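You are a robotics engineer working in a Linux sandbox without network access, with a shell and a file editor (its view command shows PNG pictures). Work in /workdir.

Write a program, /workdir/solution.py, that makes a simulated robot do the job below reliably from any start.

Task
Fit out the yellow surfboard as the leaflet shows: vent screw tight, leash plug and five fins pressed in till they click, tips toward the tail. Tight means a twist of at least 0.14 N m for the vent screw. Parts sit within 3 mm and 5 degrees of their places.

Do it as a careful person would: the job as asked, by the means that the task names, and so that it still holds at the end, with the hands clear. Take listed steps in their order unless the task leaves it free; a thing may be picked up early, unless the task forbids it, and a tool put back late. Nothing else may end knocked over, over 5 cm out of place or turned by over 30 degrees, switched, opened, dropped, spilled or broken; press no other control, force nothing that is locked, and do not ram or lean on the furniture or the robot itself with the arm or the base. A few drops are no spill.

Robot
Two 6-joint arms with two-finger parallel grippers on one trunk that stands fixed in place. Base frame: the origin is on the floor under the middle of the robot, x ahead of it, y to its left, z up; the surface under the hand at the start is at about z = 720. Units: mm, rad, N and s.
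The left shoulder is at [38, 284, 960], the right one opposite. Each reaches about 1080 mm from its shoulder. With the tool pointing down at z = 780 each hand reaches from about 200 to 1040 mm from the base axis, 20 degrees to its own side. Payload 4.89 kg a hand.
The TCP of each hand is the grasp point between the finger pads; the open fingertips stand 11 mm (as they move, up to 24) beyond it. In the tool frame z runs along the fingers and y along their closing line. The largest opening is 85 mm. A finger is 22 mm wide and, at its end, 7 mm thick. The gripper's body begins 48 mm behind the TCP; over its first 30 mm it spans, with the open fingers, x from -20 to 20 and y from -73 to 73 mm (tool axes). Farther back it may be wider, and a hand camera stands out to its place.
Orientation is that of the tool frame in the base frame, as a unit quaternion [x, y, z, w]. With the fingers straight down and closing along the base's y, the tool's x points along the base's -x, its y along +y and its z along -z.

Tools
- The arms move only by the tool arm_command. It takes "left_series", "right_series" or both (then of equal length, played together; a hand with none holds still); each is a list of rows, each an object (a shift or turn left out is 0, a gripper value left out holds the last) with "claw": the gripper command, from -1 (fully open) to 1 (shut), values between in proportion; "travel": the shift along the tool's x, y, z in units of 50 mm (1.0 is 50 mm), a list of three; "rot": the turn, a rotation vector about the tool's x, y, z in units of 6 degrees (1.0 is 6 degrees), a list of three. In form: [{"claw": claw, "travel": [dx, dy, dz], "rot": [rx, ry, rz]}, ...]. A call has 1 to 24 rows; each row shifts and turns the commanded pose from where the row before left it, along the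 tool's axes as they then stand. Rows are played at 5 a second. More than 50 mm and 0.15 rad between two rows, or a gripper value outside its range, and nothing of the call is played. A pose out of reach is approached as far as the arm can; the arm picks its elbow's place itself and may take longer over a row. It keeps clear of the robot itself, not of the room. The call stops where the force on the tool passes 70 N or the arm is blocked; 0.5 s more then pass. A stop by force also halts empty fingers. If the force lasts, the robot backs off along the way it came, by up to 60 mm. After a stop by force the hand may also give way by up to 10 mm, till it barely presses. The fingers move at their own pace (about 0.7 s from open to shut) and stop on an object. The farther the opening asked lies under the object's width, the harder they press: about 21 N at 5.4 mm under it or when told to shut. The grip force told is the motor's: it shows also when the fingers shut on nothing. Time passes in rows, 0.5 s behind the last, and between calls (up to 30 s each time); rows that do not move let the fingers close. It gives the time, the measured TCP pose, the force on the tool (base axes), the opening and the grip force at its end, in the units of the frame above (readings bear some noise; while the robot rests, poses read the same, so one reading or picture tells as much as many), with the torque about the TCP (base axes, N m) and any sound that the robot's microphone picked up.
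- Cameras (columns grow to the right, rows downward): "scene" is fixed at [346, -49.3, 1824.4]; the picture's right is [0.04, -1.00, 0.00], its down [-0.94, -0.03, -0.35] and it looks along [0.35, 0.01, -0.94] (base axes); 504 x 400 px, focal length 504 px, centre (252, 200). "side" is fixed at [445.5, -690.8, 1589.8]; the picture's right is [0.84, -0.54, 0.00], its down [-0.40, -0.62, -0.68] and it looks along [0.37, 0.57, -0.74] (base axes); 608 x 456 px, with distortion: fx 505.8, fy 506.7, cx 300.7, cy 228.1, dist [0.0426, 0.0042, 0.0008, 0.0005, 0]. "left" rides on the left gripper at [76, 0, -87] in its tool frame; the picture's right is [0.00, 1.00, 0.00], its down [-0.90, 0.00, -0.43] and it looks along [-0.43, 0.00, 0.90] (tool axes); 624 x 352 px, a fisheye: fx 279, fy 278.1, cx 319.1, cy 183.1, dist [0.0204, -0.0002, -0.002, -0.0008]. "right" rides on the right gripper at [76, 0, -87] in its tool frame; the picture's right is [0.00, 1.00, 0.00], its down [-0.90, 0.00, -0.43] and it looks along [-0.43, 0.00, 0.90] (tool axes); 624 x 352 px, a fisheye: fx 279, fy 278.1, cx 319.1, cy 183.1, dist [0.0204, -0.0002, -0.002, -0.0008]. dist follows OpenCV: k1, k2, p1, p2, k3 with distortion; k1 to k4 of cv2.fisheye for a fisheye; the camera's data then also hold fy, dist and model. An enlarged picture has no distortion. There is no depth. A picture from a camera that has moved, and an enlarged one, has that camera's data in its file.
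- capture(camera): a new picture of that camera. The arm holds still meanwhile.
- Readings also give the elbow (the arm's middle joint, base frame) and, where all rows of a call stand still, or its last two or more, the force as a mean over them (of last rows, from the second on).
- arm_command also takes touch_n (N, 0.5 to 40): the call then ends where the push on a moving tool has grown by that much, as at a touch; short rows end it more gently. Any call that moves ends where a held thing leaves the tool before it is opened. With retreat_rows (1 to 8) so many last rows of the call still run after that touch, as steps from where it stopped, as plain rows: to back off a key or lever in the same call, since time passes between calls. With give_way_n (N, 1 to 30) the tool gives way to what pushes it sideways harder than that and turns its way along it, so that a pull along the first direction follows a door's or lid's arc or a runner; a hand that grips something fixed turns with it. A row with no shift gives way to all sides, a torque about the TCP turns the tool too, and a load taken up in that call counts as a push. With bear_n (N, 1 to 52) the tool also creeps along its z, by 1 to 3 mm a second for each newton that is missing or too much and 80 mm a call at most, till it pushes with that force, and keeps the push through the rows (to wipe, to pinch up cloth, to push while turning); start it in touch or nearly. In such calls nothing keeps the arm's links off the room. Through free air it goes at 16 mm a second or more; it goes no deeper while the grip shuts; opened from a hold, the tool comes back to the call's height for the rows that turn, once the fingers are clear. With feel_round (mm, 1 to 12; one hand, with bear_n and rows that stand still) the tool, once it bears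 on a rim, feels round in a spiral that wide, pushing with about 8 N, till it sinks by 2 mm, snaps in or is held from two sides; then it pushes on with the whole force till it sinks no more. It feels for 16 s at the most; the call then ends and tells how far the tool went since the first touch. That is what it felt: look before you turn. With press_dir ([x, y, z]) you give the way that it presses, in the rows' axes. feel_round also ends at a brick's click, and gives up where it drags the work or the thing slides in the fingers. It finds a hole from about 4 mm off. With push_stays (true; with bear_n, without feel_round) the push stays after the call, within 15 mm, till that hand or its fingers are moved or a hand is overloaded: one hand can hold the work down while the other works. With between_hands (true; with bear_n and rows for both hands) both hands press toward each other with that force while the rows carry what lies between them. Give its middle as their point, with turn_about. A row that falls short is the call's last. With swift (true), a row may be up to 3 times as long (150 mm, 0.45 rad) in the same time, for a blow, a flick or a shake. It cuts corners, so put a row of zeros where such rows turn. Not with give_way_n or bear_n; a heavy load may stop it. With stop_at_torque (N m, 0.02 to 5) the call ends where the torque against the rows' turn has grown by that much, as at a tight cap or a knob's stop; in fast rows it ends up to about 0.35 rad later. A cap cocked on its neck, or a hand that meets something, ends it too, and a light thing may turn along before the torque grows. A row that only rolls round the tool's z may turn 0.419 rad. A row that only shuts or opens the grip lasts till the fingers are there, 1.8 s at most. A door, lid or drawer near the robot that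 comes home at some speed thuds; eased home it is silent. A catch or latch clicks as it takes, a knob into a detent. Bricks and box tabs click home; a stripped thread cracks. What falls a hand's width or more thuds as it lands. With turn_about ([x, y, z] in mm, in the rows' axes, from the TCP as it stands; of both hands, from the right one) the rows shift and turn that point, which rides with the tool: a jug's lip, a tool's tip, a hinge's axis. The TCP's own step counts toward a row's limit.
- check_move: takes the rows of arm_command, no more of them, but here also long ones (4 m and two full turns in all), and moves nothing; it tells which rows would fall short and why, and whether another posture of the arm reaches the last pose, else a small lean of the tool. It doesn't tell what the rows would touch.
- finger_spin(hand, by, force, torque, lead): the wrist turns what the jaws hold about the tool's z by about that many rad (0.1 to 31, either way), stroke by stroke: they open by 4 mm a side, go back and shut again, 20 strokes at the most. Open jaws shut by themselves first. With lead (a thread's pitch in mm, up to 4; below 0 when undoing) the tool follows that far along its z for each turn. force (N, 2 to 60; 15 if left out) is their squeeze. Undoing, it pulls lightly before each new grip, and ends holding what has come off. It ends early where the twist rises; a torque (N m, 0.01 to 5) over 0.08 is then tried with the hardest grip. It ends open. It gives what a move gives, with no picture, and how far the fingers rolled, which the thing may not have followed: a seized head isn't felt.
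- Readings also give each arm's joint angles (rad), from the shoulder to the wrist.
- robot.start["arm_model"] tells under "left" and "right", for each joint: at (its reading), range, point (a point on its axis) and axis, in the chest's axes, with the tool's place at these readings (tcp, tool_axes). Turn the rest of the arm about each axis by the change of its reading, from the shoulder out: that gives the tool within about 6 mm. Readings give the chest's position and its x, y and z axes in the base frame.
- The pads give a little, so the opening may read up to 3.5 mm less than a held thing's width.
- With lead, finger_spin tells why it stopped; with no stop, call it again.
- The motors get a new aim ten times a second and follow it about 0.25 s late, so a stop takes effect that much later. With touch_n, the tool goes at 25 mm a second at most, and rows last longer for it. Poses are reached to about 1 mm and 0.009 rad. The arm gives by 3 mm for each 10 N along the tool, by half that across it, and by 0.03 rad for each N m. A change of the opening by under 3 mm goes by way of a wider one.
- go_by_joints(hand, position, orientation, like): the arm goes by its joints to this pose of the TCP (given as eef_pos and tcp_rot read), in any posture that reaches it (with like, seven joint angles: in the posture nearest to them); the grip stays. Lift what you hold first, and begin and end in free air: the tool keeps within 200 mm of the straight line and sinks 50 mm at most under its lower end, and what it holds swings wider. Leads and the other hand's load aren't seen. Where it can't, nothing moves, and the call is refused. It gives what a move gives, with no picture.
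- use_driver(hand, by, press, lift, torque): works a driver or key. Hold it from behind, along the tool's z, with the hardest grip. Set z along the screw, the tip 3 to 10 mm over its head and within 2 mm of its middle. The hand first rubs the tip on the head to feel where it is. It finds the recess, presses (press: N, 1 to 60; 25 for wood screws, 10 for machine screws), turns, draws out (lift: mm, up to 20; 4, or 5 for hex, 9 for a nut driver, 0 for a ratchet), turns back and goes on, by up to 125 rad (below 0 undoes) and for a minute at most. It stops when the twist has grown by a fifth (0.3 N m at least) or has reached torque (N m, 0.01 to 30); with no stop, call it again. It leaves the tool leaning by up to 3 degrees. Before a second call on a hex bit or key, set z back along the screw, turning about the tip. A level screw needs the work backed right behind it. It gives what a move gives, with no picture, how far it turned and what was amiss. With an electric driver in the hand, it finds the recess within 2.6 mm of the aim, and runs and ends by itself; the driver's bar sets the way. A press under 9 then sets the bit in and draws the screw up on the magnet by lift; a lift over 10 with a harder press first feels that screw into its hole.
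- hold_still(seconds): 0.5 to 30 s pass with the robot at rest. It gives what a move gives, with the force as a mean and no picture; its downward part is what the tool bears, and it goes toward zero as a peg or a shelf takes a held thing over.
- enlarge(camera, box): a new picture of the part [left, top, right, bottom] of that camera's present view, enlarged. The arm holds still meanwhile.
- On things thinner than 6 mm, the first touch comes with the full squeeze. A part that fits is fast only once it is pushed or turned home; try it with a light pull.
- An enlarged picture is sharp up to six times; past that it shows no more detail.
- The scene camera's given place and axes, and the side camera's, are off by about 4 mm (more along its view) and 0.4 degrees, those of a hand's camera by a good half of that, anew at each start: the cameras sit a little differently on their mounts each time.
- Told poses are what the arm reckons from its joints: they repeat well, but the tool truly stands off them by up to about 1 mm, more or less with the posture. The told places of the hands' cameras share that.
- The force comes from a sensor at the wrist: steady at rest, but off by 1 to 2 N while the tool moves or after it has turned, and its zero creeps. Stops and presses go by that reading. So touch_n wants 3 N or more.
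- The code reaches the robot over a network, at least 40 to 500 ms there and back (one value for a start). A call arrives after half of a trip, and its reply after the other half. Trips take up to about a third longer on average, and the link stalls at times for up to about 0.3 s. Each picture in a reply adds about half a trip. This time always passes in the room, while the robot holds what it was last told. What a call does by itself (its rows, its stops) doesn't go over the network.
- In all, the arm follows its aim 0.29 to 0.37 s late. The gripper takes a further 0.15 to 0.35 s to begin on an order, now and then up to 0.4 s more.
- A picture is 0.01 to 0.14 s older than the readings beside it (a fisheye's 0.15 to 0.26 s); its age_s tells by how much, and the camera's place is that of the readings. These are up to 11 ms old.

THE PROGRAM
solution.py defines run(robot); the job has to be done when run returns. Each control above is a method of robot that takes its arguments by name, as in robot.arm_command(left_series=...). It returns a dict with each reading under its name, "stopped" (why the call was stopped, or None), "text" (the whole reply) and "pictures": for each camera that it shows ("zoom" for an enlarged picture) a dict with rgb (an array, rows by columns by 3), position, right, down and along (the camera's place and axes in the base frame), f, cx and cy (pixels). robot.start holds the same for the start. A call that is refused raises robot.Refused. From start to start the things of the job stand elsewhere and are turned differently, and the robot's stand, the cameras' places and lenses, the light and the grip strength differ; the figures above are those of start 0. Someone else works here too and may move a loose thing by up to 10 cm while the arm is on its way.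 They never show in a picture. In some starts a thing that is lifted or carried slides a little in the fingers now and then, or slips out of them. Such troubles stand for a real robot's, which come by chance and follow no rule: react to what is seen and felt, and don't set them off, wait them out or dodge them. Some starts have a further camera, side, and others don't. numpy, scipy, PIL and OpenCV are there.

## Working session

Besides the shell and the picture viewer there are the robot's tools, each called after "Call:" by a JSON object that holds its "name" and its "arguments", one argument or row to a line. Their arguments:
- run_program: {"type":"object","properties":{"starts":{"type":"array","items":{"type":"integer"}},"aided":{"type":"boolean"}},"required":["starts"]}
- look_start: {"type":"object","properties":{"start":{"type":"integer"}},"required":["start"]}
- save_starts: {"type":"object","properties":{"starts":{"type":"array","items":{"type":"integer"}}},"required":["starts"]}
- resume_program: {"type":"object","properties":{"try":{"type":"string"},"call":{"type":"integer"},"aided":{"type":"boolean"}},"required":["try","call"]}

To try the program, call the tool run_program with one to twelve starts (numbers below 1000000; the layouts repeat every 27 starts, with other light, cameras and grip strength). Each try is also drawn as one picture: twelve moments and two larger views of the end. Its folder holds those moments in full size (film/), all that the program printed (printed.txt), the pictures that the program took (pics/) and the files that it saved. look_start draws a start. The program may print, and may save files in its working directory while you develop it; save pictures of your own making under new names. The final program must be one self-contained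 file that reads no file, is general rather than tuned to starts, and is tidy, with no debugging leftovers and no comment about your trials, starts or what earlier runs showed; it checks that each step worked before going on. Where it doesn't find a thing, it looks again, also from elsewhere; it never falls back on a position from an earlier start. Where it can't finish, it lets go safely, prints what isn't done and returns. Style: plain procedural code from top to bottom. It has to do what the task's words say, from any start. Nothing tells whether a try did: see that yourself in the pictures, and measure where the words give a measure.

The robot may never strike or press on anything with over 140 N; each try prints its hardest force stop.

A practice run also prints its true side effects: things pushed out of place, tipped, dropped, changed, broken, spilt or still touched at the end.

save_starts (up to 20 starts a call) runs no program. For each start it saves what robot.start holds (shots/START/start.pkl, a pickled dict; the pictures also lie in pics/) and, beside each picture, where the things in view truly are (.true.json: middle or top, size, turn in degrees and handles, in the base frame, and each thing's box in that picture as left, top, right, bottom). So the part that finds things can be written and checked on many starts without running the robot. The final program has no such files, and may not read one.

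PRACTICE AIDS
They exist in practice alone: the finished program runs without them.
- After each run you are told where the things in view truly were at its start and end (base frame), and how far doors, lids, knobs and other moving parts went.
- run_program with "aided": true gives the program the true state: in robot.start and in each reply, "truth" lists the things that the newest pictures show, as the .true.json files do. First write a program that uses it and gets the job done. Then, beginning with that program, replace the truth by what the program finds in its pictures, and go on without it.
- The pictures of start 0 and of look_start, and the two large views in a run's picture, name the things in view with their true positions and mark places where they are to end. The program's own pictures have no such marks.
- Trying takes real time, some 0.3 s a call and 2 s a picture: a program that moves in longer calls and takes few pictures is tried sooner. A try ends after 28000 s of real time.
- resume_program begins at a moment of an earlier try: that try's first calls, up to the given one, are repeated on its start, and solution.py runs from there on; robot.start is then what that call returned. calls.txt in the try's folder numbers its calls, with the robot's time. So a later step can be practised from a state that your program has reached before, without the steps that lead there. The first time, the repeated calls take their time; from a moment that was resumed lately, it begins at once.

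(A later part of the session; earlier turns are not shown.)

```bash
cd /workdir/dev; cat p7_plan.py p9_run.py
```

```text
# ---------------------------------------------------------------- choosing grips
# A grip is the tool's pose in the part's frame, with the part's width there and the opening to come in with.

MID_AIR = make_pose([0, 0, 2000])
HOVER = 20.0
FIRM = ("faces", "axial")  # the grips with which a part can be fitted
STAGING = [(-45, -55), (-165, -40), (-45, 55)]


def make_grip(style, point, approach, closing, depth, width, spare, cost):
    """The fingertips go by depth beyond the point."""
    pose = frame(point, approach, closing) @ make_pose([0, 0, depth - fingertip(width)])
    return {"style": style, "pose": pose, "width": width, "open": min(width + 2 * spare, 85), "cost": cost}


def round_grips(kind):
    radius, height, _, length = ROUNDS[kind]
    for spin in range(0, 360, 15):
        across = heading(spin + 90)
        for spare in (8, 4):
            yield make_grip("axial", Z * height / 2, -Z, across, height / 2 - 3.2, 2 * radius, spare, 0.6 - spare / 15)
        for lean, side, depth in product((15, 30, 45, 60, 75, 90, 105, 120, 135, 150, 180), (1, -1), (7, 4)):
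            for along in (0, -7, 7) if 60 <= lean <= 120 and depth == 4 else (0,):
                cost = 1.5 - depth / 14 + abs(np.sin(np.radians(lean))) / 2 + abs(along) / 14
                yield make_grip(f"lean {lean} {side} {depth} {along}", Z * (height / 2 + along), -bearing(spin, 90 - lean),
                                side * across, depth, 2 * radius, 6, cost)
        for side in (1, -1):
            yield make_grip(f"ends {side}", Z * (height - length) / 2, heading(spin), side * Z, 7, height + length, 6, 3)


def face_grips(kind):
    height = FINS[kind][1]
    cells, area = fin_area(kind, 2.5)
    thickest = np.abs(cells[:, 0] - np.dot([0.65, 0.35], blade_edges(kind, cells[:, 2]))) < 2
    for point, lean, side in product(fin_area(kind, 0.13 * height)[0], range(-180, 180, 15), (1, -1)):
        grip = make_grip("faces", point, -bearing(0, 90 + lean), side * Y, 12, 6, 7, 0)
        x, _, z = apply(inverse(grip["pose"]), cells).T
        pad = (np.abs(x) < 11) & (z < 24) & (z > -12)
        if pad.mean() * area > 380:
            centre = cells[pad].mean(0)
            grip["cost"] = (0.05 * abs(centre[0]) + centre[2] / height + 0.01 * abs(lean) + 1.2 - pad.mean() * area / 700
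                            + 0.4 * (not thickest[pad].any()))
            yield grip


def spans(kind):
    """Places where parallel fingers can pinch a fin by its edges: middle, closing direction, width and cost."""
    cells, options = fin_area(kind, 0.7)[0], []
    offsets, angles = np.arange(-90, 90, 2), np.arange(-95, 96, 5)
    ends = np.full((2, len(angles), len(offsets)), np.nan)
    for row, angle in enumerate(angles):
        along, _, across = apply(turn(Y, -angle), cells).T
        for column, offset in enumerate(offsets):
            if np.sum(np.abs(across - offset) < 6) > 200:
                strip = along[np.abs(across - offset) < 11]
                ends[:, row, column] = strip.min(), strip.max()
    widths = ends[1] - ends[0] + 0.7
    for row, column in np.argwhere(widths[1:-1] < 76) + [1, 0]:
        width, to_fin = widths[row, column], turn(Y, angles[row])
        centre = apply(to_fin, [ends[:, row, column].mean(), 0, offsets[column]])
        wedge = np.max(width - widths[row, column - 1:column + 2]) / 2
        turned = [np.interp(apply(turn(Y, -angles[k]), centre)[2], offsets, widths[k]) for k in (row - 1, row + 1)]
        twist = np.max(width - np.append(turned, width)) / (np.radians(5) * width)
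        cost = 2 * wedge + 3 * twist + abs(offsets[column] - (cells @ to_fin[:3, 2]).mean()) / 50 + max(abs(angles[row]) - 50, 0) / 50
        if cost < 1.65 and width > 30 and (centre[2] < 0 or np.sum(np.linalg.norm(cells - centre, axis=1) < 6) > 215):
            options.append((centre, to_fin[:3, 0], width, cost))
    chosen = []
    for option in sorted(options, key=lambda option: option[3]):
        if all(np.linalg.norm(option[0] - other[0]) > 0.1 * (150 - FINS[kind][1]) or abs(option[1] @ other[1]) < 0.95 for other in chosen):
            chosen.append(option)
    return chosen


def edge_grips(kind):
    for (centre, closing, width, cost), face, side, spare in product(spans(kind), (1, -1), (1, -1), (8, 4)):
        yield make_grip("edges", centre, face * Y, side * closing, 0, width, spare, 2 + cost + 0.5 * (spare < 8))


@lru_cache(maxsize=None)
def grips(kind):
    """All grips that leave the part itself room between the open fingers, the best first."""
    fitting = [grip for grip in (round_grips if kind in ROUNDS else face_grips)(kind)
               if clearance(placed(MID_AIR @ grip["pose"], hand_balls(round(grip["open"]))), [(kind, MID_AIR)]) > 3]
    if kind in FINS:
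        fitting += edge_grips(kind)
    return sorted(fitting, key=lambda grip: grip["cost"])


def backed(pose, by):
    return shifted(pose, -by * pose[:3, 2])


def strain(hand, checks, other=None):
    """What speaks against these (pose, opening, things): little room, or joints near their ends. Infinite if ruled out."""
    cost = 0.0
    for pose, width, among in checks:
        space = room(hand, pose, width, among, None, other)
        if space < 1:
            return np.inf
        joints = joints_for(hand, pose)
        slack = np.minimum(joints - JOINT_LOW, JOINT_HIGH - joints).min()
        cost = max(cost, 0.2 * max(0, 6 - space) + 3 * max(0, 0.3 - slack))
    return cost


def picking_cost(hand, part, grip, pose):
    """What speaks against taking the part from this pose with this grip; grips that were tried before count as worse."""
    tool, others, tries = pose @ grip["pose"], things(but=part), part["tried"][hand, grip["style"], grip["width"]]
    if tool[2, 2] > -0.3:
        return np.inf
    among = others if grip["style"] == "edges" else others + [(part["kind"], pose)]
    checks = ([(tool, grip["width"], others)] + [(backed(tool, by), grip["open"], among) for by in (0, 50, 17, 34)]
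              + [(shifted(tool, by * Z), grip["width"], others) for by in (25, 60)])
    return grip["cost"] + 0.4 * tries + strain(hand, checks)


def place_strain(hand, part, grip, pose, lift):
    """The strain of setting the part down in this pose, coming from so far above, and of letting go."""
    tool, others = pose @ grip["pose"], things(but=part)
    if tool[2, 2] > -0.3:
        return np.inf
    return strain(hand, [(backed(tool, by), grip["open"], others) for by in (0, 20)]
                  + [(shifted(tool, by * Z), grip["width"], others) for by in (0, lift)])


def socket_for(hand, part, grip, step, spins=None):
    """The strain of fitting the part with this grip, and the seat as it suits the hand best."""
    kind = part["kind"]
    crooked = np.linalg.norm(inverse(grip["pose"])[:2, 3]) > 2.5 or angle_between(grip["pose"][:3, 2], -Z) > 5
    if grip["style"] not in FIRM or (kind == "vent screw" and crooked):
        return np.inf, None
    options = []
    for spin in spins or ((0,) if kind in FINS else range(0, 360, 30)):
        pose = seat(step, hand) @ turn(Z, spin)
        joints = joints_for(hand, pose @ grip["pose"])
        if joints is not None:
            cost = place_strain(hand, part, grip, shifted(pose, 3 * Z * (kind in ROUNDS)), depth_of(kind) + HOVER)
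            options.append((cost + 0.1 * abs(joints[5]) * (kind in ROUNDS), pose))
    return min(options, key=lambda option: option[0], default=(np.inf, None))


def stage_for(hand, part, grip):
    """The strain and the pose for standing a round part upright on the deck."""
    options = []
    for azimuth, (x, y) in product(range(0, 360, 20), STAGING if part["kind"] in ROUNDS else []):
        pose = resting(part["kind"], turn(Z, azimuth), apply(world["board_by"].get(hand, world["board"]), [x, y, 0]))
        cost, tool = place_strain(hand, part, grip, pose, HOVER), pose @ grip["pose"]
        if cost < np.inf:
            options.append((cost + 1 + tool[2, 2] + 0.1 * abs(joints_for(hand, tool)[5]), pose))
    return min(options, key=lambda option: option[0], default=(np.inf, None))


def fingers_clear(grip, taken, margin):
    """Whether two hands can come and go with these grips on one part."""
    giving = np.vstack([placed(backed(grip["pose"], by), hand_balls(round(width)))
                        for by, width in ((0, grip["width"]), (0, grip["open"]), (25, grip["open"]))])
    return all(between(giving, placed(backed(taken["pose"], by), hand_balls(round(taken["open"])))) > margin for by in (0, 25))


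def meeting(giver, part, grip, taken):
    """The part's pose in the air at which one hand can pass it to the other with these grips, or None."""
    taker, kind = OTHER[giver], part["kind"]
    approaches = grip["pose"][:3, 2], taken["pose"][:3, 2]
    pair = frame(np.zeros(3), approaches[0] - approaches[1], approaches[0] + approaches[1] + 0.01 * grip["pose"][:3, 1])
    others = things(but=part)
    ways = sorted(product((0, 25, -25, 50, -50), (0, 30, -30, 60, -60, 120, -120, 180), (0, 25, -25), (0, 90), (0, -120, 100), (900, 970)),
                  key=lambda way: sum(map(abs, way[:5])) + way[5])
    for azimuth, roll, pitch, nearer, aside, height in ways:
        place = world["board"][:3, 3] * [1, 1, 0] + [-30 - nearer, 50 + aside, height]
        pose = frame(place, bearing(azimuth - 90 * SIDE[giver], pitch), -Z) @ turn(Z, roll) @ inverse(pair) @ make_pose(-middle(kind))
        tools = [(giver, pose @ grip["pose"]), (taker, pose @ taken["pose"])]
        if all(joints_for(hand, backed(tool, by)) is not None for hand, tool in tools for by in (0, 60)):
            bodies = [body(hand, tool, 30) for hand, tool in tools]
            if (all(balls is not None for balls in bodies) and clearance(np.vstack(bodies + [placed(pose, FILLINGS[kind])]), others) > 22
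                    and between(*(balls[balls[:, 3] > 30] for balls in bodies)) > 40
                    and all(strain(hand, [(backed(tool, by), 30, others) for by in (0, 60)]) < 0.4 for hand, tool in tools)):
                return pose
    return None


def relay(part, step, starts, margin):
    """The cheapest series of hands and grips that begins with one of the starts (hand, grip, cost) and passes the part on
    until it can be fitted, or stood on the deck. None if there is none."""
    def ending(hand, grip):
        key = hand, id(grip) if part["kind"] in FINS else grip["style"]
        if key not in known:
            known[key] = socket_for(hand, part, grip, step)[0]
            known[key] = known[key] if known[key] < np.inf else 2 + stage_for(hand, part, grip)[0]
        return known[key]

    def passable(one, another):
        (giver, grip, _), (_, taken, _) = stops[one], stops[another]
        return fingers_clear(grip, taken, margin) and meeting(giver, part, grip, taken) is not None

    known = {}
    stops = starts + [(hand, grip, grip["cost"]) for hand in HANDS for grip in grips(part["kind"]) if grip["style"] in FIRM]
    sides, costs = np.array([(SIDE[hand], cost) for hand, _, cost in stops]).T
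    wrists = np.array([apply(grip["pose"], -100 * Z) for _, grip, _ in stops])
    pads = np.array([apply(grip["pose"], 12 * Z) for _, grip, _ in stops])
    begins = np.arange(len(stops)) < len(starts)
    likely = (sides[:, None] != sides) & ~begins & (cdist(wrists, wrists) > 85) & (cdist(pads, pads) > 22 * (part["kind"] in FINS))
    last = np.array([np.inf if begin_here else ending(*stop[:2]) for begin_here, stop in zip(begins, stops)])
    way = shortest_way(np.where(likely, 4 + costs, np.inf), np.where(begins, costs, np.inf), last, passable, 60000)
    return way and [stops[k][:2] for k in way]


def cheapest(part, outlook):
    """The hand and grip for which the grip, the picking and what has to follow cost least, or None."""
    best, known = (np.inf, None), {}
    for grip in grips(part["kind"]):
        for hand in HANDS:
            key = hand, id(grip) if part["kind"] in FINS else grip["style"]
            if grip["cost"] + known.get(key, 0) < best[0]:
                cost = picking_cost(hand, part, grip, part["pose"])
                if cost < best[0]:
                    known[key] = known[key] if key in known else outlook(hand, grip)
                    best = min(best, (cost + known[key], (hand, grip)), key=lambda option: option[0])
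    return best[1]


def choose_grip(part, step):
    """A hand and grip that can fit the part directly, or by way of the deck or of the other hand, or else just lift it; or None."""
    choice = (cheapest(part, lambda hand, grip: socket_for(hand, part, grip, step)[0])
              or cheapest(part, lambda hand, grip: stage_for(hand, part, grip)[0]))
    if choice:
        return choice
    starts = [(hand, grip, picking_cost(hand, part, grip, part["pose"])) for hand in HANDS for grip in grips(part["kind"])]
    starts = sorted((start for start in starts if start[2] < np.inf), key=lambda start: start[2])
    return (relay(part, step, starts, 6) or starts)[0][:2] if starts else None


def presses(part):
    """Hands and tool poses that set shut fingertips on the part, the most upright and central ones first."""
    kind, pose, others = part["kind"], part["pose"], things(but=part)
    centre = apply(pose, middle(kind))
    if kind in FINS:
        points = sorted(apply(pose, fin_area(kind, 12)[0]) + 3 * Z, key=lambda point: np.linalg.norm(point - centre))
    else:
        points = [np.append(centre[:2], apply(pose, np.vstack(SHAPES[kind]))[:, 2].max())]
    points = [point for point in points if clearance(np.append(point + 12 * Z, 6)[None], others) > 0]
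    leans = [(0, 0)] + list(product((20, 40, 55), range(0, 360, 45)))
    for (tilt, azimuth), roll in product(leans, range(0, 360, 30)):
        tool = turn(heading(azimuth), tilt) @ pointing_down((0, 0, 0), roll)
        tips = placed(tool, hand_balls(0))
        tip = tips[tips[:, 2] < tips[:, 2].min() + 0.5].mean(0)
        for hand in HANDS:
            tools = (shifted(tool, point - tip[:3] + tip[3] * Z) for point in points)
            free = (tool for tool in tools if strain(hand, [(backed(tool, by), 0, others) for by in (0, 30)]) < np.inf)
            yield from ((hand, tool) for tool in islice(free, 2))


def choose_drag(part):
    """The hand, its pose and the shift with which to drag a part to where it can be grasped, or at least to more room."""
    kind, pose, others = part["kind"], part["pose"], things(but=part)
    centre, options = apply(pose, middle(kind)), []
    walls = [thing for thing in others if thing[0] != "board" or kind in ROUNDS]
    handy = [grip for grip in grips(kind) if grip["style"] == "edges"] or grips(kind)[::20]
    least = min(clearance(placed(pose, FILLINGS[kind]), walls), 0) - 3
    for azimuth in range(0, 360, 20):
        for length in (20, 40, 60, 80, 110, 140, 170, 200):
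            way = length * heading(azimuth)
            goal = laid_flat(kind, shifted(pose, way)) if kind in FINS else shifted(pose, way)
            if (clearance(placed(shifted(pose, way), FILLINGS[kind]), walls) < least or (centre + way)[0] < world["board"][0, 3] - 165
                    or surface_under(centre + way) < surface_under(centre) == DECK_Z):
                break
            cost = min(picking_cost(hand, part, grip, goal) for hand in HANDS for grip in handy)
            space = clearance(placed(shifted(goal, 30 * Z), FILLINGS[kind]), others, 30)
            options.append((min(cost, 9) + length / 100 - space / 20 + 2 * part["tried"]["drag", azimuth], azimuth, way))
    starts = list(islice(presses(part), 150))
    for _, azimuth, way in sorted(options, key=lambda option: option[0]):
        shares = np.linspace(1, 0, int(np.linalg.norm(way) / 15) + 1, endpoint=False)
        for hand, tool in starts:
            checks = [(shifted(tool, share * way), 0, others) for share in shares] + [(backed(shifted(tool, way), 30), 0, others)]
            if strain(hand, checks) < np.inf:
                part["tried"]["drag", azimuth] += 1
                return hand, tool, way
    raise Trouble(f"no hand can get at the {kind}")


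# ---------------------------------------------------------------- the job

def advance(robot, part, step):
    """Does the next thing that brings the part nearer to being fitted."""
    hand = holding(part)
    if hand is None:
        (locate if part["slot"] is None else locate_in_holder)(robot, part)
        part["fitted"] = part["fast"] and in_socket(part, step, 2)
        if part["fitted"]:
            return
        choice = choose_grip(part, step)
        if choice is None:
            drag(robot, part)
        elif part["kind"] == "vent screw" and in_socket(part, step, 10):
            retighten(robot, part, step, *choice)
        else:
            pick(robot, part, step, *choice)
    elif socket_for(hand, part, part["grip"], step)[0] < np.inf:
        insert(robot, hand, part, step)
    else:
        place = stage_for(hand, part, part["grip"])[1]
        if place is None:
            hand_over(robot, hand, part, step)
        else:
            set_down(robot, hand, part, place)


def attempt(robot, action, *arguments):
    """Gives whether the action went through; if not, says why."""
    try:
        action(robot, *arguments)
        return True
    except (Trouble, robot.Refused) as trouble:
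        print(f"Setback: {trouble}.")
        commanded.update({hand: tool_pose(hand) for hand in HANDS})
        return False


def persist(robot, action, *arguments):
    return any(attempt(robot, action, *arguments) for _ in range(3))


def prepare(robot):
    """Finds the things and calibrates the cameras. Gives whether the work can begin."""
    if not persist(robot, survey) or not all(persist(robot, calibrate, hand) for hand in HANDS):
        return False
    attempt(robot, examine_holder)
    for part in world["parts"][::-1]:
        if part["kind"] in ROUNDS:
            attempt(robot, locate, part)
    for part in world["parts"][1:]:
        part["sure"] = False
    return True


def fit(robot, part, step):
    """Works on one part until it is fitted or setbacks keep coming. Gives whether it is fitted."""
    in_a_row = 0
    for _ in range(30):
        in_a_row = 0 if attempt(robot, advance, part, step) else in_a_row + 1
        if part["fitted"] or in_a_row > 6:
            break
        if in_a_row == 4 and holding(part):
            attempt(robot, put_aside, holding(part))
    return part["fitted"]


def run(robot):
    begin(robot)
    if prepare(robot):
        for step, part in enumerate(world["parts"]):
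            if not fit(robot, part, step):
                break
    for hand in HANDS:
        if world["holds"][hand]:
            persist(robot, put_aside, hand)
    for hand in HANDS:
        persist(robot, park, hand)
    left_over = [part["kind"] for part in world["parts"] if not part["fitted"]]
    print("Not done: " + ", ".join(left_over) + "." if left_over else "The board is fitted out.")
```

```bash
cd /workdir/dev; cat p8_handle.py; cat mk log.py drop.py sumry.sh ed.py
```

```text
# ---------------------------------------------------------------- picking, setting down and passing on

def holding(part):
    return next((hand for hand in HANDS if world["holds"][hand] is part), None)


def settle(robot, hand, goal, tolerance=0.5):
    """Moves to a pose nearby, and tries again while the hand lands too far beside it."""
    for attempt in range(4):
        glide(robot, hand, goal, 10)
        if np.linalg.norm(difference(tool_pose(hand), goal)[0][:2]) < tolerance + 0.1 * attempt:
            break


def feel_way(robot, hand, goal, touch, step=5.0):
    """Moves straight and slowly. Gives True if a touch ended the move."""
    return move(robot, hand, line(commanded[hand], goal, step) + [goal], touch_n=touch)


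def confirm(robot, hand, part):
    """A last look at the part with the camera of the hand that is about to take it."""
    centre = apply(part["pose"], middle(part["kind"]))
    view = look_at(robot, hand, part, centre, extent(part["kind"]) + 10)
    pose = refine([view], part["pose"], [2, 2, 0.2, 0.3, 0.3, 0.3], 3, make_pose(centre, view["pose"][:3, :3]))
    if support([view], pose) < 0.5 or apart(pose, part["pose"])[0] > 4:
        part["sure"] = False
        raise Trouble(f"the {part['kind']} is not where it was seen")
    part["pose"] = pose


def shut_on(robot, hand, width):
    """Shuts the fingers, at first only so far that they cannot dig into the table. Gives whether they hold so wide a thing."""
    if width > 40:
        set_fingers(robot, hand, width - 12)
        if gap(hand) < width - 10:
            return False
    set_fingers(robot, hand, 0)
    return max(1.0, 0.85 * width - 4) < gap(hand) < width + 5


def grasp(robot, hand, part, grip):
    """Brings the open fingers round the part and shuts them."""
    travel(robot, hand, backed(part["pose"] @ grip["pose"], 50), grip["open"])
    confirm(robot, hand, part)
    tool = part["pose"] @ grip["pose"]
    part["sure"] = False
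    part["tried"][hand, grip["style"], grip["width"]] += 1
    glide(robot, hand, backed(tool, 35))
    # The fingertips advance as they shut. Round a fin's edges they first feel for what it lies on, so as to skim that.
    skim = fingertip(grip["width"]) - fingertip(grip["open"]) if grip["style"] == "edges" else 0
    feel_way(robot, hand, backed(tool, -skim - 7 * (skim > 0)), 5)
    if apply(inverse(tool), tool_pose(hand)[:3, 3])[2] < skim - 3:
        glide(robot, hand, backed(tool, 50))
        raise Trouble(f"the fingers met something on their way to the {part['kind']}")
    arrive(robot, hand)
    if skim:
        move(robot, hand, [backed(commanded[hand], skim - 1)])
    if not shut_on(robot, hand, grip["width"]):
        let_go(robot, hand, grip)
        raise Trouble(f"the fingers missed the {part['kind']}")


def take_over(hand, part, grip):
    part.update(pose=None, slot=None, fast=False, grip=grip, gap=gap(hand))
    world["holds"][hand] = part


def let_go(robot, hand, grip):
    """Opens the fingers and draws them back."""
    world["holds"][hand] = None
    set_fingers(robot, hand, grip["open"])
    ways = [backed(commanded[hand], by) for by in (50, 35, 20)]
    glide(robot, hand, next((way for way in ways if room(hand, way, grip["open"], things()) > 0), ways[-1]))


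def make_way(robot, hand, tool, width):
    """Parks the other arm if it is near to where this hand is about to work."""
    if between(body(hand, tool, width), body_now(OTHER[hand])) < 90:
        park(robot, OTHER[hand])


def reach_for(robot, part, hand, grip):
    make_way(robot, hand, part["pose"] @ grip["pose"], grip["open"])
    grasp(robot, hand, part, grip)


def drag(robot, part):
    """Draws a part into the open under the tips of shut fingers."""
    part["sure"] = False
    hand, tool, way = choose_drag(part)
    make_way(robot, hand, tool, 0)
    travel(robot, hand, backed(tool, 30), 0)
    if feel_way(robot, hand, backed(tool, -8), 3, 2.5):
        start = commanded[hand]
        move(robot, hand, [start] * 3 + line(start, shifted(start, way), max(5, np.linalg.norm(way) / 20)), bear_n=6,
             press_dir=(-start[2, :3]).tolist())
        part["pose"] = shifted(part["pose"], (tool_pose(hand) - start)[:3, 3])
    glide(robot, hand, backed(commanded[hand], 30))


def pick(robot, part, step, hand, grip):
    """Takes a part and lifts it. One that sits home in its socket and stands a light pull is left there as fast."""
    reach_for(robot, part, hand, grip)
    if not feel_way(robot, hand, shifted(commanded[hand], 25 * Z), 9):
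        take_over(hand, part, grip)
        check_hold(hand)
        return
    move(robot, hand, [tool_pose(hand)] * 2)
    let_go(robot, hand, grip)
    part["fast"] = in_socket(part, step, 2)
    if not part["fast"]:
        raise Trouble(f"the {part['kind']} does not come free")


def set_down(robot, hand, part, pose):
    """Lowers the part until it touches, and lets go."""
    grip = part["grip"]
    travel(robot, hand, shifted(pose, HOVER * Z) @ grip["pose"])
    feel_way(robot, hand, shifted(pose, -8 * Z) @ grip["pose"], 4, 2.5)
    part.update(pose=held_pose(hand), sure=False)
    let_go(robot, hand, grip)


def put_aside(robot, hand):
    """Lays the part that the hand holds on the nearest free spot of the deck or the table."""
    part, load = world["holds"][hand], load_of(hand)
    spots = apply(world["board"], [[x, y, 0] for x in range(-300, 261, 20) for y in range(-120, 121, 20)])
    spots = sorted(spots, key=lambda spot: np.linalg.norm(spot - tool_pose(hand)[:3, 3]))
    for spot, azimuth in product(spots, range(0, 360, 45)):
        surface, tool = surface_under(spot), pointing_down(spot, azimuth)
        balls = np.vstack([placed(tool, hand_balls(round(gap(hand)))), placed(tool @ load[1], FILLINGS[load[0]])])
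        tool = shifted(tool, (surface - (balls[:, 2] - balls[:, 3]).min()) * Z)
        if (all(surface_under(spot + way) == surface for way in ring(2 * extent(part["kind"]), 0, 8))
                and room(hand, shifted(tool, HOVER * Z), 60, things(), load) > HOVER - 2):
            set_down(robot, hand, part, tool @ load[1])
            return
    raise Trouble(f"there is no free spot for the {part['kind']}")


def watch(robot, hand, part, points, elevations):
    """Puts the other hand where its camera sees these points from another side than this hand's camera does."""
    def dislike(toward):
        crossing = np.linalg.norm(np.cross(toward, own))
        return 3 * (1 - crossing) + 2 * (1 - abs(toward @ face)) * (part["kind"] in FINS)

    own = unit(present_view(hand)["pose"][:3, 3] - points.mean(0))
    face = held_pose(hand)[:3, 1]
    pose = viewpoint(OTHER[hand], points, part, (280, 360, 450, 560), elevations, dislike)
    if pose is None:
        raise Trouble(f"no clear view of the {part['kind']} in the hand")
    travel(robot, OTHER[hand], pose, 85)


def registered(view, hand, part, pose):
    """The view, turned so that the sockets show just where this hand finds them."""
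    hidden = view["hidden"].copy()
    for kind, place in [(part["kind"], pose)] + [(other["kind"], other["pose"]) for other in world["parts"] if other["fitted"]]:
        hidden |= cv2.dilate(draw_pieces(view, SHAPES[kind], place, blank(view)), np.ones((11, 11)))
    _, mount, share = fit_board([aimed(view, "socket", FLANGES, hidden)], world["board_by"][hand], world["mount"][view["camera"]],
                                [0, 0, 0, 0.4, 0.4, 0], np.zeros(6), 3.5)
    return dict(view, pose=nudged(view["told"], mount)) if share > 0.4 else view


def both_views(robot, hand, part, pose, socket=None):
    """Close pictures of the part by both hands' cameras; with a socket, that is in them too."""
    centre, radius = apply(pose, middle(part["kind"])), extent(part["kind"]) + 10
    if socket is None:
        return [look_at(robot, camera, part, centre, radius) for camera in HANDS]
    drop = (socket[:3, 3] - pose[:3, 3]) / 2
    return [registered(look_at(robot, camera, part, centre + drop, radius + np.linalg.norm(drop)), hand, part, pose)
            for camera in HANDS]


def sight(robot, hand, part, socket=None):
    """Measures how the part sits in the fingers."""
    guess, grip = held_pose(hand), part["grip"]
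    views = both_views(robot, hand, part, guess, socket)
    pads = tool_pose(hand) @ make_pose([0, 0, 14])
    freedom = [5, 0.8, 5, 1, 8, 1] if grip["style"] == "faces" or part["kind"] in ROUNDS else [5, 5, 5, 8, 15, 8]
    share, pose = best_fit(views, [guess], freedom, 4, pads)
    if share < 0.7:
        pivots = [pads @ turn(Y, pitch) @ inverse(pads) @ guess for pitch in range(-90, 91, 5)]
        slides = np.array([[x, 0, z] for x in np.arange(-21, 22, 1.5) for z in np.arange(-12, 31, 1.5)]) @ pads[:3, :3].T
        share, pose = best_fit(views, [guess] + scan(views, pivots, slides, 1.0)[:5], freedom, 4, pads)
    if share < 0.55:
        raise Trouble(f"the {part['kind']} cannot be made out in the fingers")
    if part["kind"] in ROUNDS:
        pose = frame(pose[:3, 3], pose[:3, 2], guess[:3, 1])
    if part["kind"] == "leash plug" and socket is not None:
        pose = pose @ turn(Z, bar_angle(views[HANDS.index(hand)], pose))
    part["grip"] = dict(grip, pose=inverse(pose) @ tool_pose(hand))


def hand_over(robot, giver, part, step):
    """Passes the part to the other hand."""
    taker = OTHER[giver]
    for measured in (False, True):
        series = relay(part, step, [(giver, part["grip"], 0)], 4)
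        if series is None:
            put_aside(robot, giver)
            raise Trouble(f"the other hand cannot take the {part['kind']}")
        taken = series[1][1]
        pose = meeting(giver, part, part["grip"], taken)
        travel(robot, giver, pose @ part["grip"]["pose"])
        if not measured:
            watch(robot, giver, part, apply(pose, middle(part["kind"]))[None], (0, 20, 40, 60))
            sight(robot, giver, part)
    part["pose"] = held_pose(giver)
    try:
        grasp(robot, taker, part, taken)
    finally:
        part["pose"] = None
    grip = part["grip"]
    take_over(taker, part, taken)
    let_go(robot, giver, grip)


# ---------------------------------------------------------------- fitting

def height_over(pose, socket):
    return pose[2, 3] - socket[2, 3]


def seat_turns(hand, part, step):
    """The turns about the socket's axis with which the part may sit."""
    if part["kind"] == "vent screw":
        return [np.degrees(np.arctan2(*(inverse(seat(step, hand)) @ held_pose(hand))[1::-1, 0]))]
    return (0,) if part["kind"] in FINS else (0, 180)


def hover(robot, hand, part, socket):
    """Holds the part over its socket, with the other hand's camera looking on."""
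    travel(robot, hand, shifted(socket, (depth_of(part["kind"]) + HOVER) * Z) @ part["grip"]["pose"])
    watch(robot, hand, part, socket[:3, 3] + np.outer([3, HOVER], Z), (25, 35, 48))


def line_up(robot, hand, part, step):
    """Brings the part close over its socket, guided by both cameras. Gives the seat."""
    socket = socket_for(hand, part, part["grip"], step)[1]
    hover(robot, hand, part, socket)
    for lift, tolerance in ((HOVER / 2, 2.0), (3, 0.5)):
        sight(robot, hand, part, socket)
        cost, socket = socket_for(hand, part, part["grip"], step, seat_turns(hand, part, step))
        if cost == np.inf:
            part["grip"]["style"] = "slid"
            raise Trouble(f"the {part['kind']} sits badly in the fingers")
        goal = shifted(socket, (depth_of(part["kind"]) + lift) * Z) @ part["grip"]["pose"]
        if apart(tool_pose(hand), goal)[1] > 15:
            hover(robot, hand, part, socket)
        settle(robot, hand, goal, tolerance)
    return socket


def enter(robot, hand, part, socket):
    """Lowers the part into its socket, feeling for the opening if it lands on the rim."""
    depth = depth_of(part["kind"])
    rim = depth - {"vent screw": 1.4, "leash plug": 3}.get(part["kind"], 6)
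    feel_way(robot, hand, shifted(commanded[hand], -(depth + 6) * Z), 4, 1.5)
    if height_over(held_pose(hand), socket) > rim:
        move(robot, hand, [commanded[hand]] * 5, bear_n=9, feel_round=4, press_dir=(-tool_pose(hand)[2, :3]).tolist())
    if height_over(held_pose(hand), socket) > rim:
        glide(robot, hand, shifted(commanded[hand], HOVER * Z))
        raise Trouble(f"the {part['kind']} does not find its socket")


def press(robot, hand, part, socket, clicks):
    """Presses down ever harder until a further click is heard. Gives whether it was."""
    for push in (18, 28, 38):
        if reading["clicks"] == clicks:
            way = max(height_over(tool_pose(hand) @ inverse(part["grip"]["pose"]), socket), -3) + 3 + 0.55 * push
            feel_way(robot, hand, shifted(commanded[hand], -way * Z), push, 1.5)
    move(robot, hand, [tool_pose(hand)] * 2)
    return reading["clicks"] > clicks


def tighten(robot, hand):
    """Turns the screw between the fingers. Gives whether it got tight."""
    for _ in range(4):
        text = note(robot.finger_spin(hand=hand, by=20, lead=1.5, torque=0.2))["text"]
        commanded[hand] = tool_pose(hand)
        if "torque asked for" in text or "hold nothing" in text:
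            break
    return "torque asked for" in text


def withdraw(robot, hand, part, grip, socket):
    """Lets go of a part in its socket and measures how it sits there."""
    part.update(pose=socket, sure=False)
    let_go(robot, hand, grip)
    guesses = [shifted(socket, share * depth_of(part["kind"]) * Z) for share in (0, 0.4, 0.8)]
    share, pose = best_fit(both_views(robot, hand, part, socket, socket), guesses, [1, 1, 4, 1.5, 3, 0.7], 3, enough=0.8)
    if share > 0.6:
        part.update(pose=pose, sure=True)


def insert(robot, hand, part, step):
    """Fits the part that the hand holds."""
    socket = line_up(robot, hand, part, step)
    clicks = reading["clicks"]
    enter(robot, hand, part, socket)
    part["fast"] = tighten(robot, hand) if part["kind"] == "vent screw" else press(robot, hand, part, socket, clicks)
    withdraw(robot, hand, part, part["grip"], socket)


def retighten(robot, part, step, hand, grip):
    """Goes on with a screw that stands in its thread."""
    reach_for(robot, part, hand, grip)
    part["fast"] = tighten(robot, hand)
    withdraw(robot, hand, part, grip, seat(step, hand))


def in_socket(part, step, height):
    """Whether the part stands straight in its socket, no higher than this."""
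    for hand in HANDS:
        off = inverse(seat(step, hand)) @ part["pose"]
        askew = apart(off, np.eye(4))[1] if part["kind"] in FINS else angle_between(off[:3, 2], Z)
        if np.hypot(*off[:2, 3]) < 2.5 and off[2, 3] < height and askew < 5:
            return True
    return False
#!/bin/bash
cd /workdir; cat dev/p[0-9]_*.py $(for f in "$@"; do echo dev/$f.py; done) > solution.py; python3 -m py_compile solution.py && wc -l solution.py


import pickle, time, os, glob, traceback
LOG={'n':0,'calls':0,'t0':time.time()}
def r1(v,k=1): return np.round(np.asarray(v,float),k).tolist()
def pp(T): return 'None' if T is None else f"{r1(T[:3,3])} yaw{np.degrees(np.arctan2(T[1,0],T[0,0])):.0f} tilt{angle_between(T[:3,2],Z):.1f}"
import builtins
def print(*a,**k):
    if 'f' not in LOG: LOG['f']=open('log.txt','w')
    builtins.print(*a,file=LOG['f'],flush=True)
def say(*a): print(f"[{reading.get('time',0):.0f}s #{LOG['calls']}]",*a)
def truth_of(kind,near=None):
    T=[t for t in reading.get('truth',[]) if t['name']==kind]
    if near is not None and T: T=[min(T,key=lambda t:np.linalg.norm(np.array(t['centre'])-near))]
    return ' TRUE '+str([(t['centre'],t['yaw'],t.get('tilt')) for t in T]) if T else ''
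def slim(v):
    v={k:x for k,x in v.items() if k!='contrast'}
    for k in ('rgb','hidden'):
        if k in v: v[k]=cv2.imencode('.png',v[k])[1]
    return v
def dump(tag,views,**extra):
    LOG['n']+=1; name=f"v{LOG['n']:03d}_{tag}"
    pickle.dump(dict(views=[slim(v) for v in views],tools={h:tool_pose(h) for h in HANDS},gaps={h:gap(h) for h in HANDS},**extra),open(name+'.pkl','wb')); return name
def extra_text(): return [l[:170] for l in reading['text'].split('\n') if l and not l.startswith(('left_','right_','chest','time','left joints','right joints'))]
def wrap(name,before=None,after=None):
    f=globals()[name]
    def g(*a,**k):
        t=time.process_time(); s=before(*a,**k) if before else None
        r=f(*a,**k)
        if after: after(r,s,time.process_time()-t,*a,**k)
        return r
    globals()[name]=g
def caller(): return [f.name for f in traceback.extract_stack() if f.name not in ('g','caller','<lambda>') and not f.name.startswith('a_')][-1]
def a_fit(r,s,dt,views,guesses,*a,**k):
    n=dump(caller(),views,guesses=guesses,result=r,args=a,kw=k)
    say('  fit',n,f'share {r[0]:.2f}',pp(r[1]),'vs guess',r1(difference(guesses[0],r[1])[0]) if r[1] is not None else '',r1(np.degrees(difference(guesses[0],r[1])[1])) if r[1] is not None else '',f'{dt:.1f}s',truth_of(views[0]['kind'],r[1][:3,3]) if r[1] is not None else '')
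wrap('best_fit',after=a_fit)
def a_cal(r,s,dt,views,*a,**k):
    if len(views)>1: say('  board',pp(r[0]),'mount',r1(r[1]*[1,1,1,57,57,57],2),f'share {r[2]:.2f}',len(views))
    else: LOG.setdefault('reg',[]).append((views[0]['camera'][0],r1((r[1]-a[1])[3:5]*np.linalg.norm(views[0]['pose'][:3,3]-LOG.get('at',a[0][:3,3]))),round(float(r[2]),2)))
wrap('fit_board',after=a_cal)
def b_both(robot,hand,part,pose,socket=None): LOG['reg']=[]; LOG['at']=pose[:3,3]
wrap('both_views',b_both,lambda r,s,dt,*a,**k: LOG['reg'] and say('  reg',LOG['reg']))
wrap('survey',after=lambda r,s,dt,*a:say('survey',[pp(world[n]) for n in ('board','holder','leaflet')],f'{dt:.1f}s'))
wrap('choose_drag',after=lambda r,s,dt,part:say('drag',part['kind'],r[0],pp(r[1]),r1(r[2],0),f'{dt:.1f}s'))
wrap('choose_grip',after=lambda r,s,dt,part,step:r and say('grip',part['kind'],r[0],r[1]['style'],f"w{r[1]['width']:.0f} cost {r[1]['cost']:.1f} tilt {angle_between((part['pose']@r[1]['pose'])[:3,2],-Z):.0f} at",r1(apply(r[1]['pose'],12*Z)),f'{dt:.1f}s'))
def a_route(r,s,dt,hand,goal,*a):
    if r is None or dt>2: say('  route',hand,pp(goal),None if r is None else len(r),f'{dt:.1f}s')
wrap('route',after=a_route)
def a_support(r,s,dt,views,pose):
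    if caller()=='confirm':
        part=LOG['part']; say('  confirm',dump('confirm',views,guesses=[part['pose']],result=(r,pose)),f'share {r:.2f}',r1(difference(part['pose'],pose)[0]),truth_of(part['kind'],pose[:3,3]))
wrap('support',after=a_support)
def state(hand):
    part=LOG.get('part'); s=''
    if part and 'grip' in part and LOG.get('socket') is not None: s='off '+str(r1((tool_pose(hand)@inverse(part['grip']['pose']))[:3,3]-LOG['socket'][:3,3]))
    return f"{s} F{r1(force(hand),0)} gap {gap(hand)} {reading[hand+'_grasp_force']}N clicks {reading['clicks']}"
def a_follow(r,s,dt,robot,paths,widths=None,**o):
    h=list(paths)[0]; T=[t for t in extra_text() if 'changed by as much' not in t]
    if o or r or T: say('  ',caller(),h,o.get('touch_n','FEEL' if o else ''),'STOP' if r else '',state(h),T or '')
wrap('follow',after=a_follow)
wrap('take_over',after=lambda r,s,dt,hand,part,grip:say('  holds',hand,state(hand)))
def a_line(r,s,dt,robot,hand,part,step): LOG['socket']=r; say('  lined up',hand,state(hand))
wrap('line_up',after=a_line)
wrap('bar_angle',after=lambda r,s,dt,*a:say(f'  bar {r:.1f}'))
wrap('watch',after=lambda r,s,dt,robot,hand,part,points,e:say('  watch from',r1(present_view(OTHER[hand])['pose'][:3,3]-points.mean(0),0),f'{dt:.1f}s'))
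wrap('relay',after=lambda r,s,dt,*a:say('  relay',r and [(h[0],g['style'],r1(apply(g['pose'],12*Z)[::2],0)) for h,g in r],f'{dt:.1f}s'))
wrap('candidates',after=lambda r,s,dt,view,part:say('  candidates',view['camera'],part['kind'],[r1(p,0) for p in r[:4]],truth_of(part['kind'])))
for _n in ('insert','set_down','hand_over'): wrap(_n,before=lambda robot,hand,part,*a,_n=_n:say(_n,hand,part['kind']))
def b_adv(robot,part,step):
    LOG['part']=part; LOG['socket']=None
    pickle.dump(dict(world=dict(world,lens={c:{k:x for k,x in v.items() if k!='evidence'} for c,v in world['lens'].items()}),commanded=dict(commanded),clicks=reading['clicks']),open(f"ck{LOG['calls']:03d}.ck",'wb'))
    say('-- step',step,part['kind'],f"real {time.time()-LOG['t0']:.0f}s")
wrap('advance',before=b_adv,after=lambda r,s,dt,robot,part,step:part['fitted'] and say('== FITTED',step))
class Proxy:
    def __init__(s,robot): s.r=robot; s.start=robot.start; s.Refused=robot.Refused
    def __getattr__(s,n):
        def f(**k):
            LOG['calls']+=1; r=getattr(s.r,n)(**k)
            if n=='finger_spin': note(dict(r,text='')); say('  spin',state(k['hand']),[l[:200] for l in r['text'].split('\n') if l and not l.startswith(('left_','right_','chest','time','left joints','right joints'))])
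            return r
        return f
_run=run; RESUME=None
def run(robot):
    robot=Proxy(robot)
    if RESUME:
        d=pickle.load(open(glob.glob(f'/workdir/runs/{RESUME[0]:03d}_*/ck{RESUME[1]:03d}.ck')[0],'rb')); LOG['calls']=RESUME[1]
        def _begin(robot): note(robot.start); world.update(d['world']); commanded.update(d['commanded']); reading['clicks']=d['clicks']
        globals().update(begin=_begin,prepare=lambda robot:True)
    try: _run(robot)
    finally: say('END real',round(time.time()-LOG['t0']))
_run2=run
def run(robot):
    try: _run2(robot)
    finally: builtins.print('RESULT',[int(p['fitted']) for p in world['parts']],'real',round(time.time()-LOG['t0']))


# ---- experiment: every part of DROP_STEPS is let go once on its first carry
DROP_STEPS=range(7); SKIP=(); DR={}
_follow0=follow
def follow(robot,paths,widths=None,**o):
    h=list(paths)[0]; part=world['holds'][h]; path=paths[h]
    if part and not o and not widths and len(path)>5 and not part.get('dropped') and DR['step'] in DROP_STEPS:
        part['dropped']=True
        k=int(DR['rng'].uniform(.2,.95)*len(path)); keep=path[:k+2]
        head=keep[:max(0,len(keep)-20)]; tail=keep[len(head):]
        if head: _follow0(robot,{h:head})
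        rows=[]
        for i,pose in enumerate(tail):
            step,commanded[h]=inverse(commanded[h])@pose,pose
            rows.append({"travel":(step[:3,3]/50).tolist(),"rot":(Rotation.from_matrix(step[:3,:3]).as_rotvec(degrees=True)/6).tolist()})
            if i==max(0,len(tail)-3): rows[-1]['claw']=claw(gap(h)+7)
        note(robot.arm_command(**{h+'_series':rows})); commanded[h]=tool_pose(h)
        say('DROPPED',part['kind'],f'row {k}/{len(path)}',r1(tool_pose(h)[:3,3],0))
        _follow0(robot,{h:line(commanded[h],shifted(commanded[h],40*Z),20)}) if room(h,shifted(commanded[h],40*Z),20,[])>0 else None
        _follow0(robot,{h:[commanded[h]]},{h:0})
        return 'dropped'
    return _follow0(robot,paths,widths,**o)
_fit0=fit
def fit(robot,part,step):
    DR.setdefault('rng',np.random.default_rng(int(robot.start['pictures']['scene']['rgb'].sum())%99991)); DR['step']=step
    if step in SKIP: return True
    t=reading['time']
    if not _fit0(robot,part,step):
        say('== GAVE UP',step,truth_of(part['kind']))
        if holding(part): persist(robot,put_aside,holding(part))
    say(f'== TOOK step {step} {reading["time"]-t:.0f}s')
    return True
#!/bin/bash
cd /workdir/runs; for d in $1_start${2:-*}; do echo -n "== ${d#*start}:"; grep -E "DROPPED|Setback|FITTED|GAVE|\] grip|\] hand_over|\] set_down|\] drag|stops so far.*stopped in|Error" $d/log.txt | sed -E 's/^\[[0-9]+s #[0-9]+\] //; s/Setback: /!/; s/ cost.*//; s/TRUE.*//; s/ ?(small|medium|large) fin//g; s/ ?(vent screw|leash plug)//; s/the //g; s/DROPPED.*/DROP/; s/!left fingers\./LOST/; s/!the left fingers\./LOST/; s/grip //; s/(drag \w+).*/\1/; s/ faces w6//; s/ axial w..//; s/.*stops so far.*hardest at ([0-9]+).*/FORCE\1/; s/hand_over .*/HO/; s/set_down .*/SD/; s/== FITTED /=/; s/left/L/; s/right/R/'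 | grep -v '^!the L fingers' | uniq -c | awk '{c=$1; $1=""; printf "%s%s", (c>1? " "c"x":""), $0} END {print ""}' | sed 's/DROP !the L fingers\./DROP/g; s/DROP LOST/DROP/g' | cut -c1-1000; done
def edit(f,*pairs):
    f='/workdir/dev/'+f; s=open(f).read()
    for a,b in pairs:
        if isinstance(a,tuple):
            i=s.index(a[0]); j=s.index(a[1],i) if a[1] else len(s); s=s[:i]+b+s[j:]
        else:
            assert s.count(a)==1,(f,a,s.count(a)); s=s.replace(a,b)
    open(f,'w').write(s)
```

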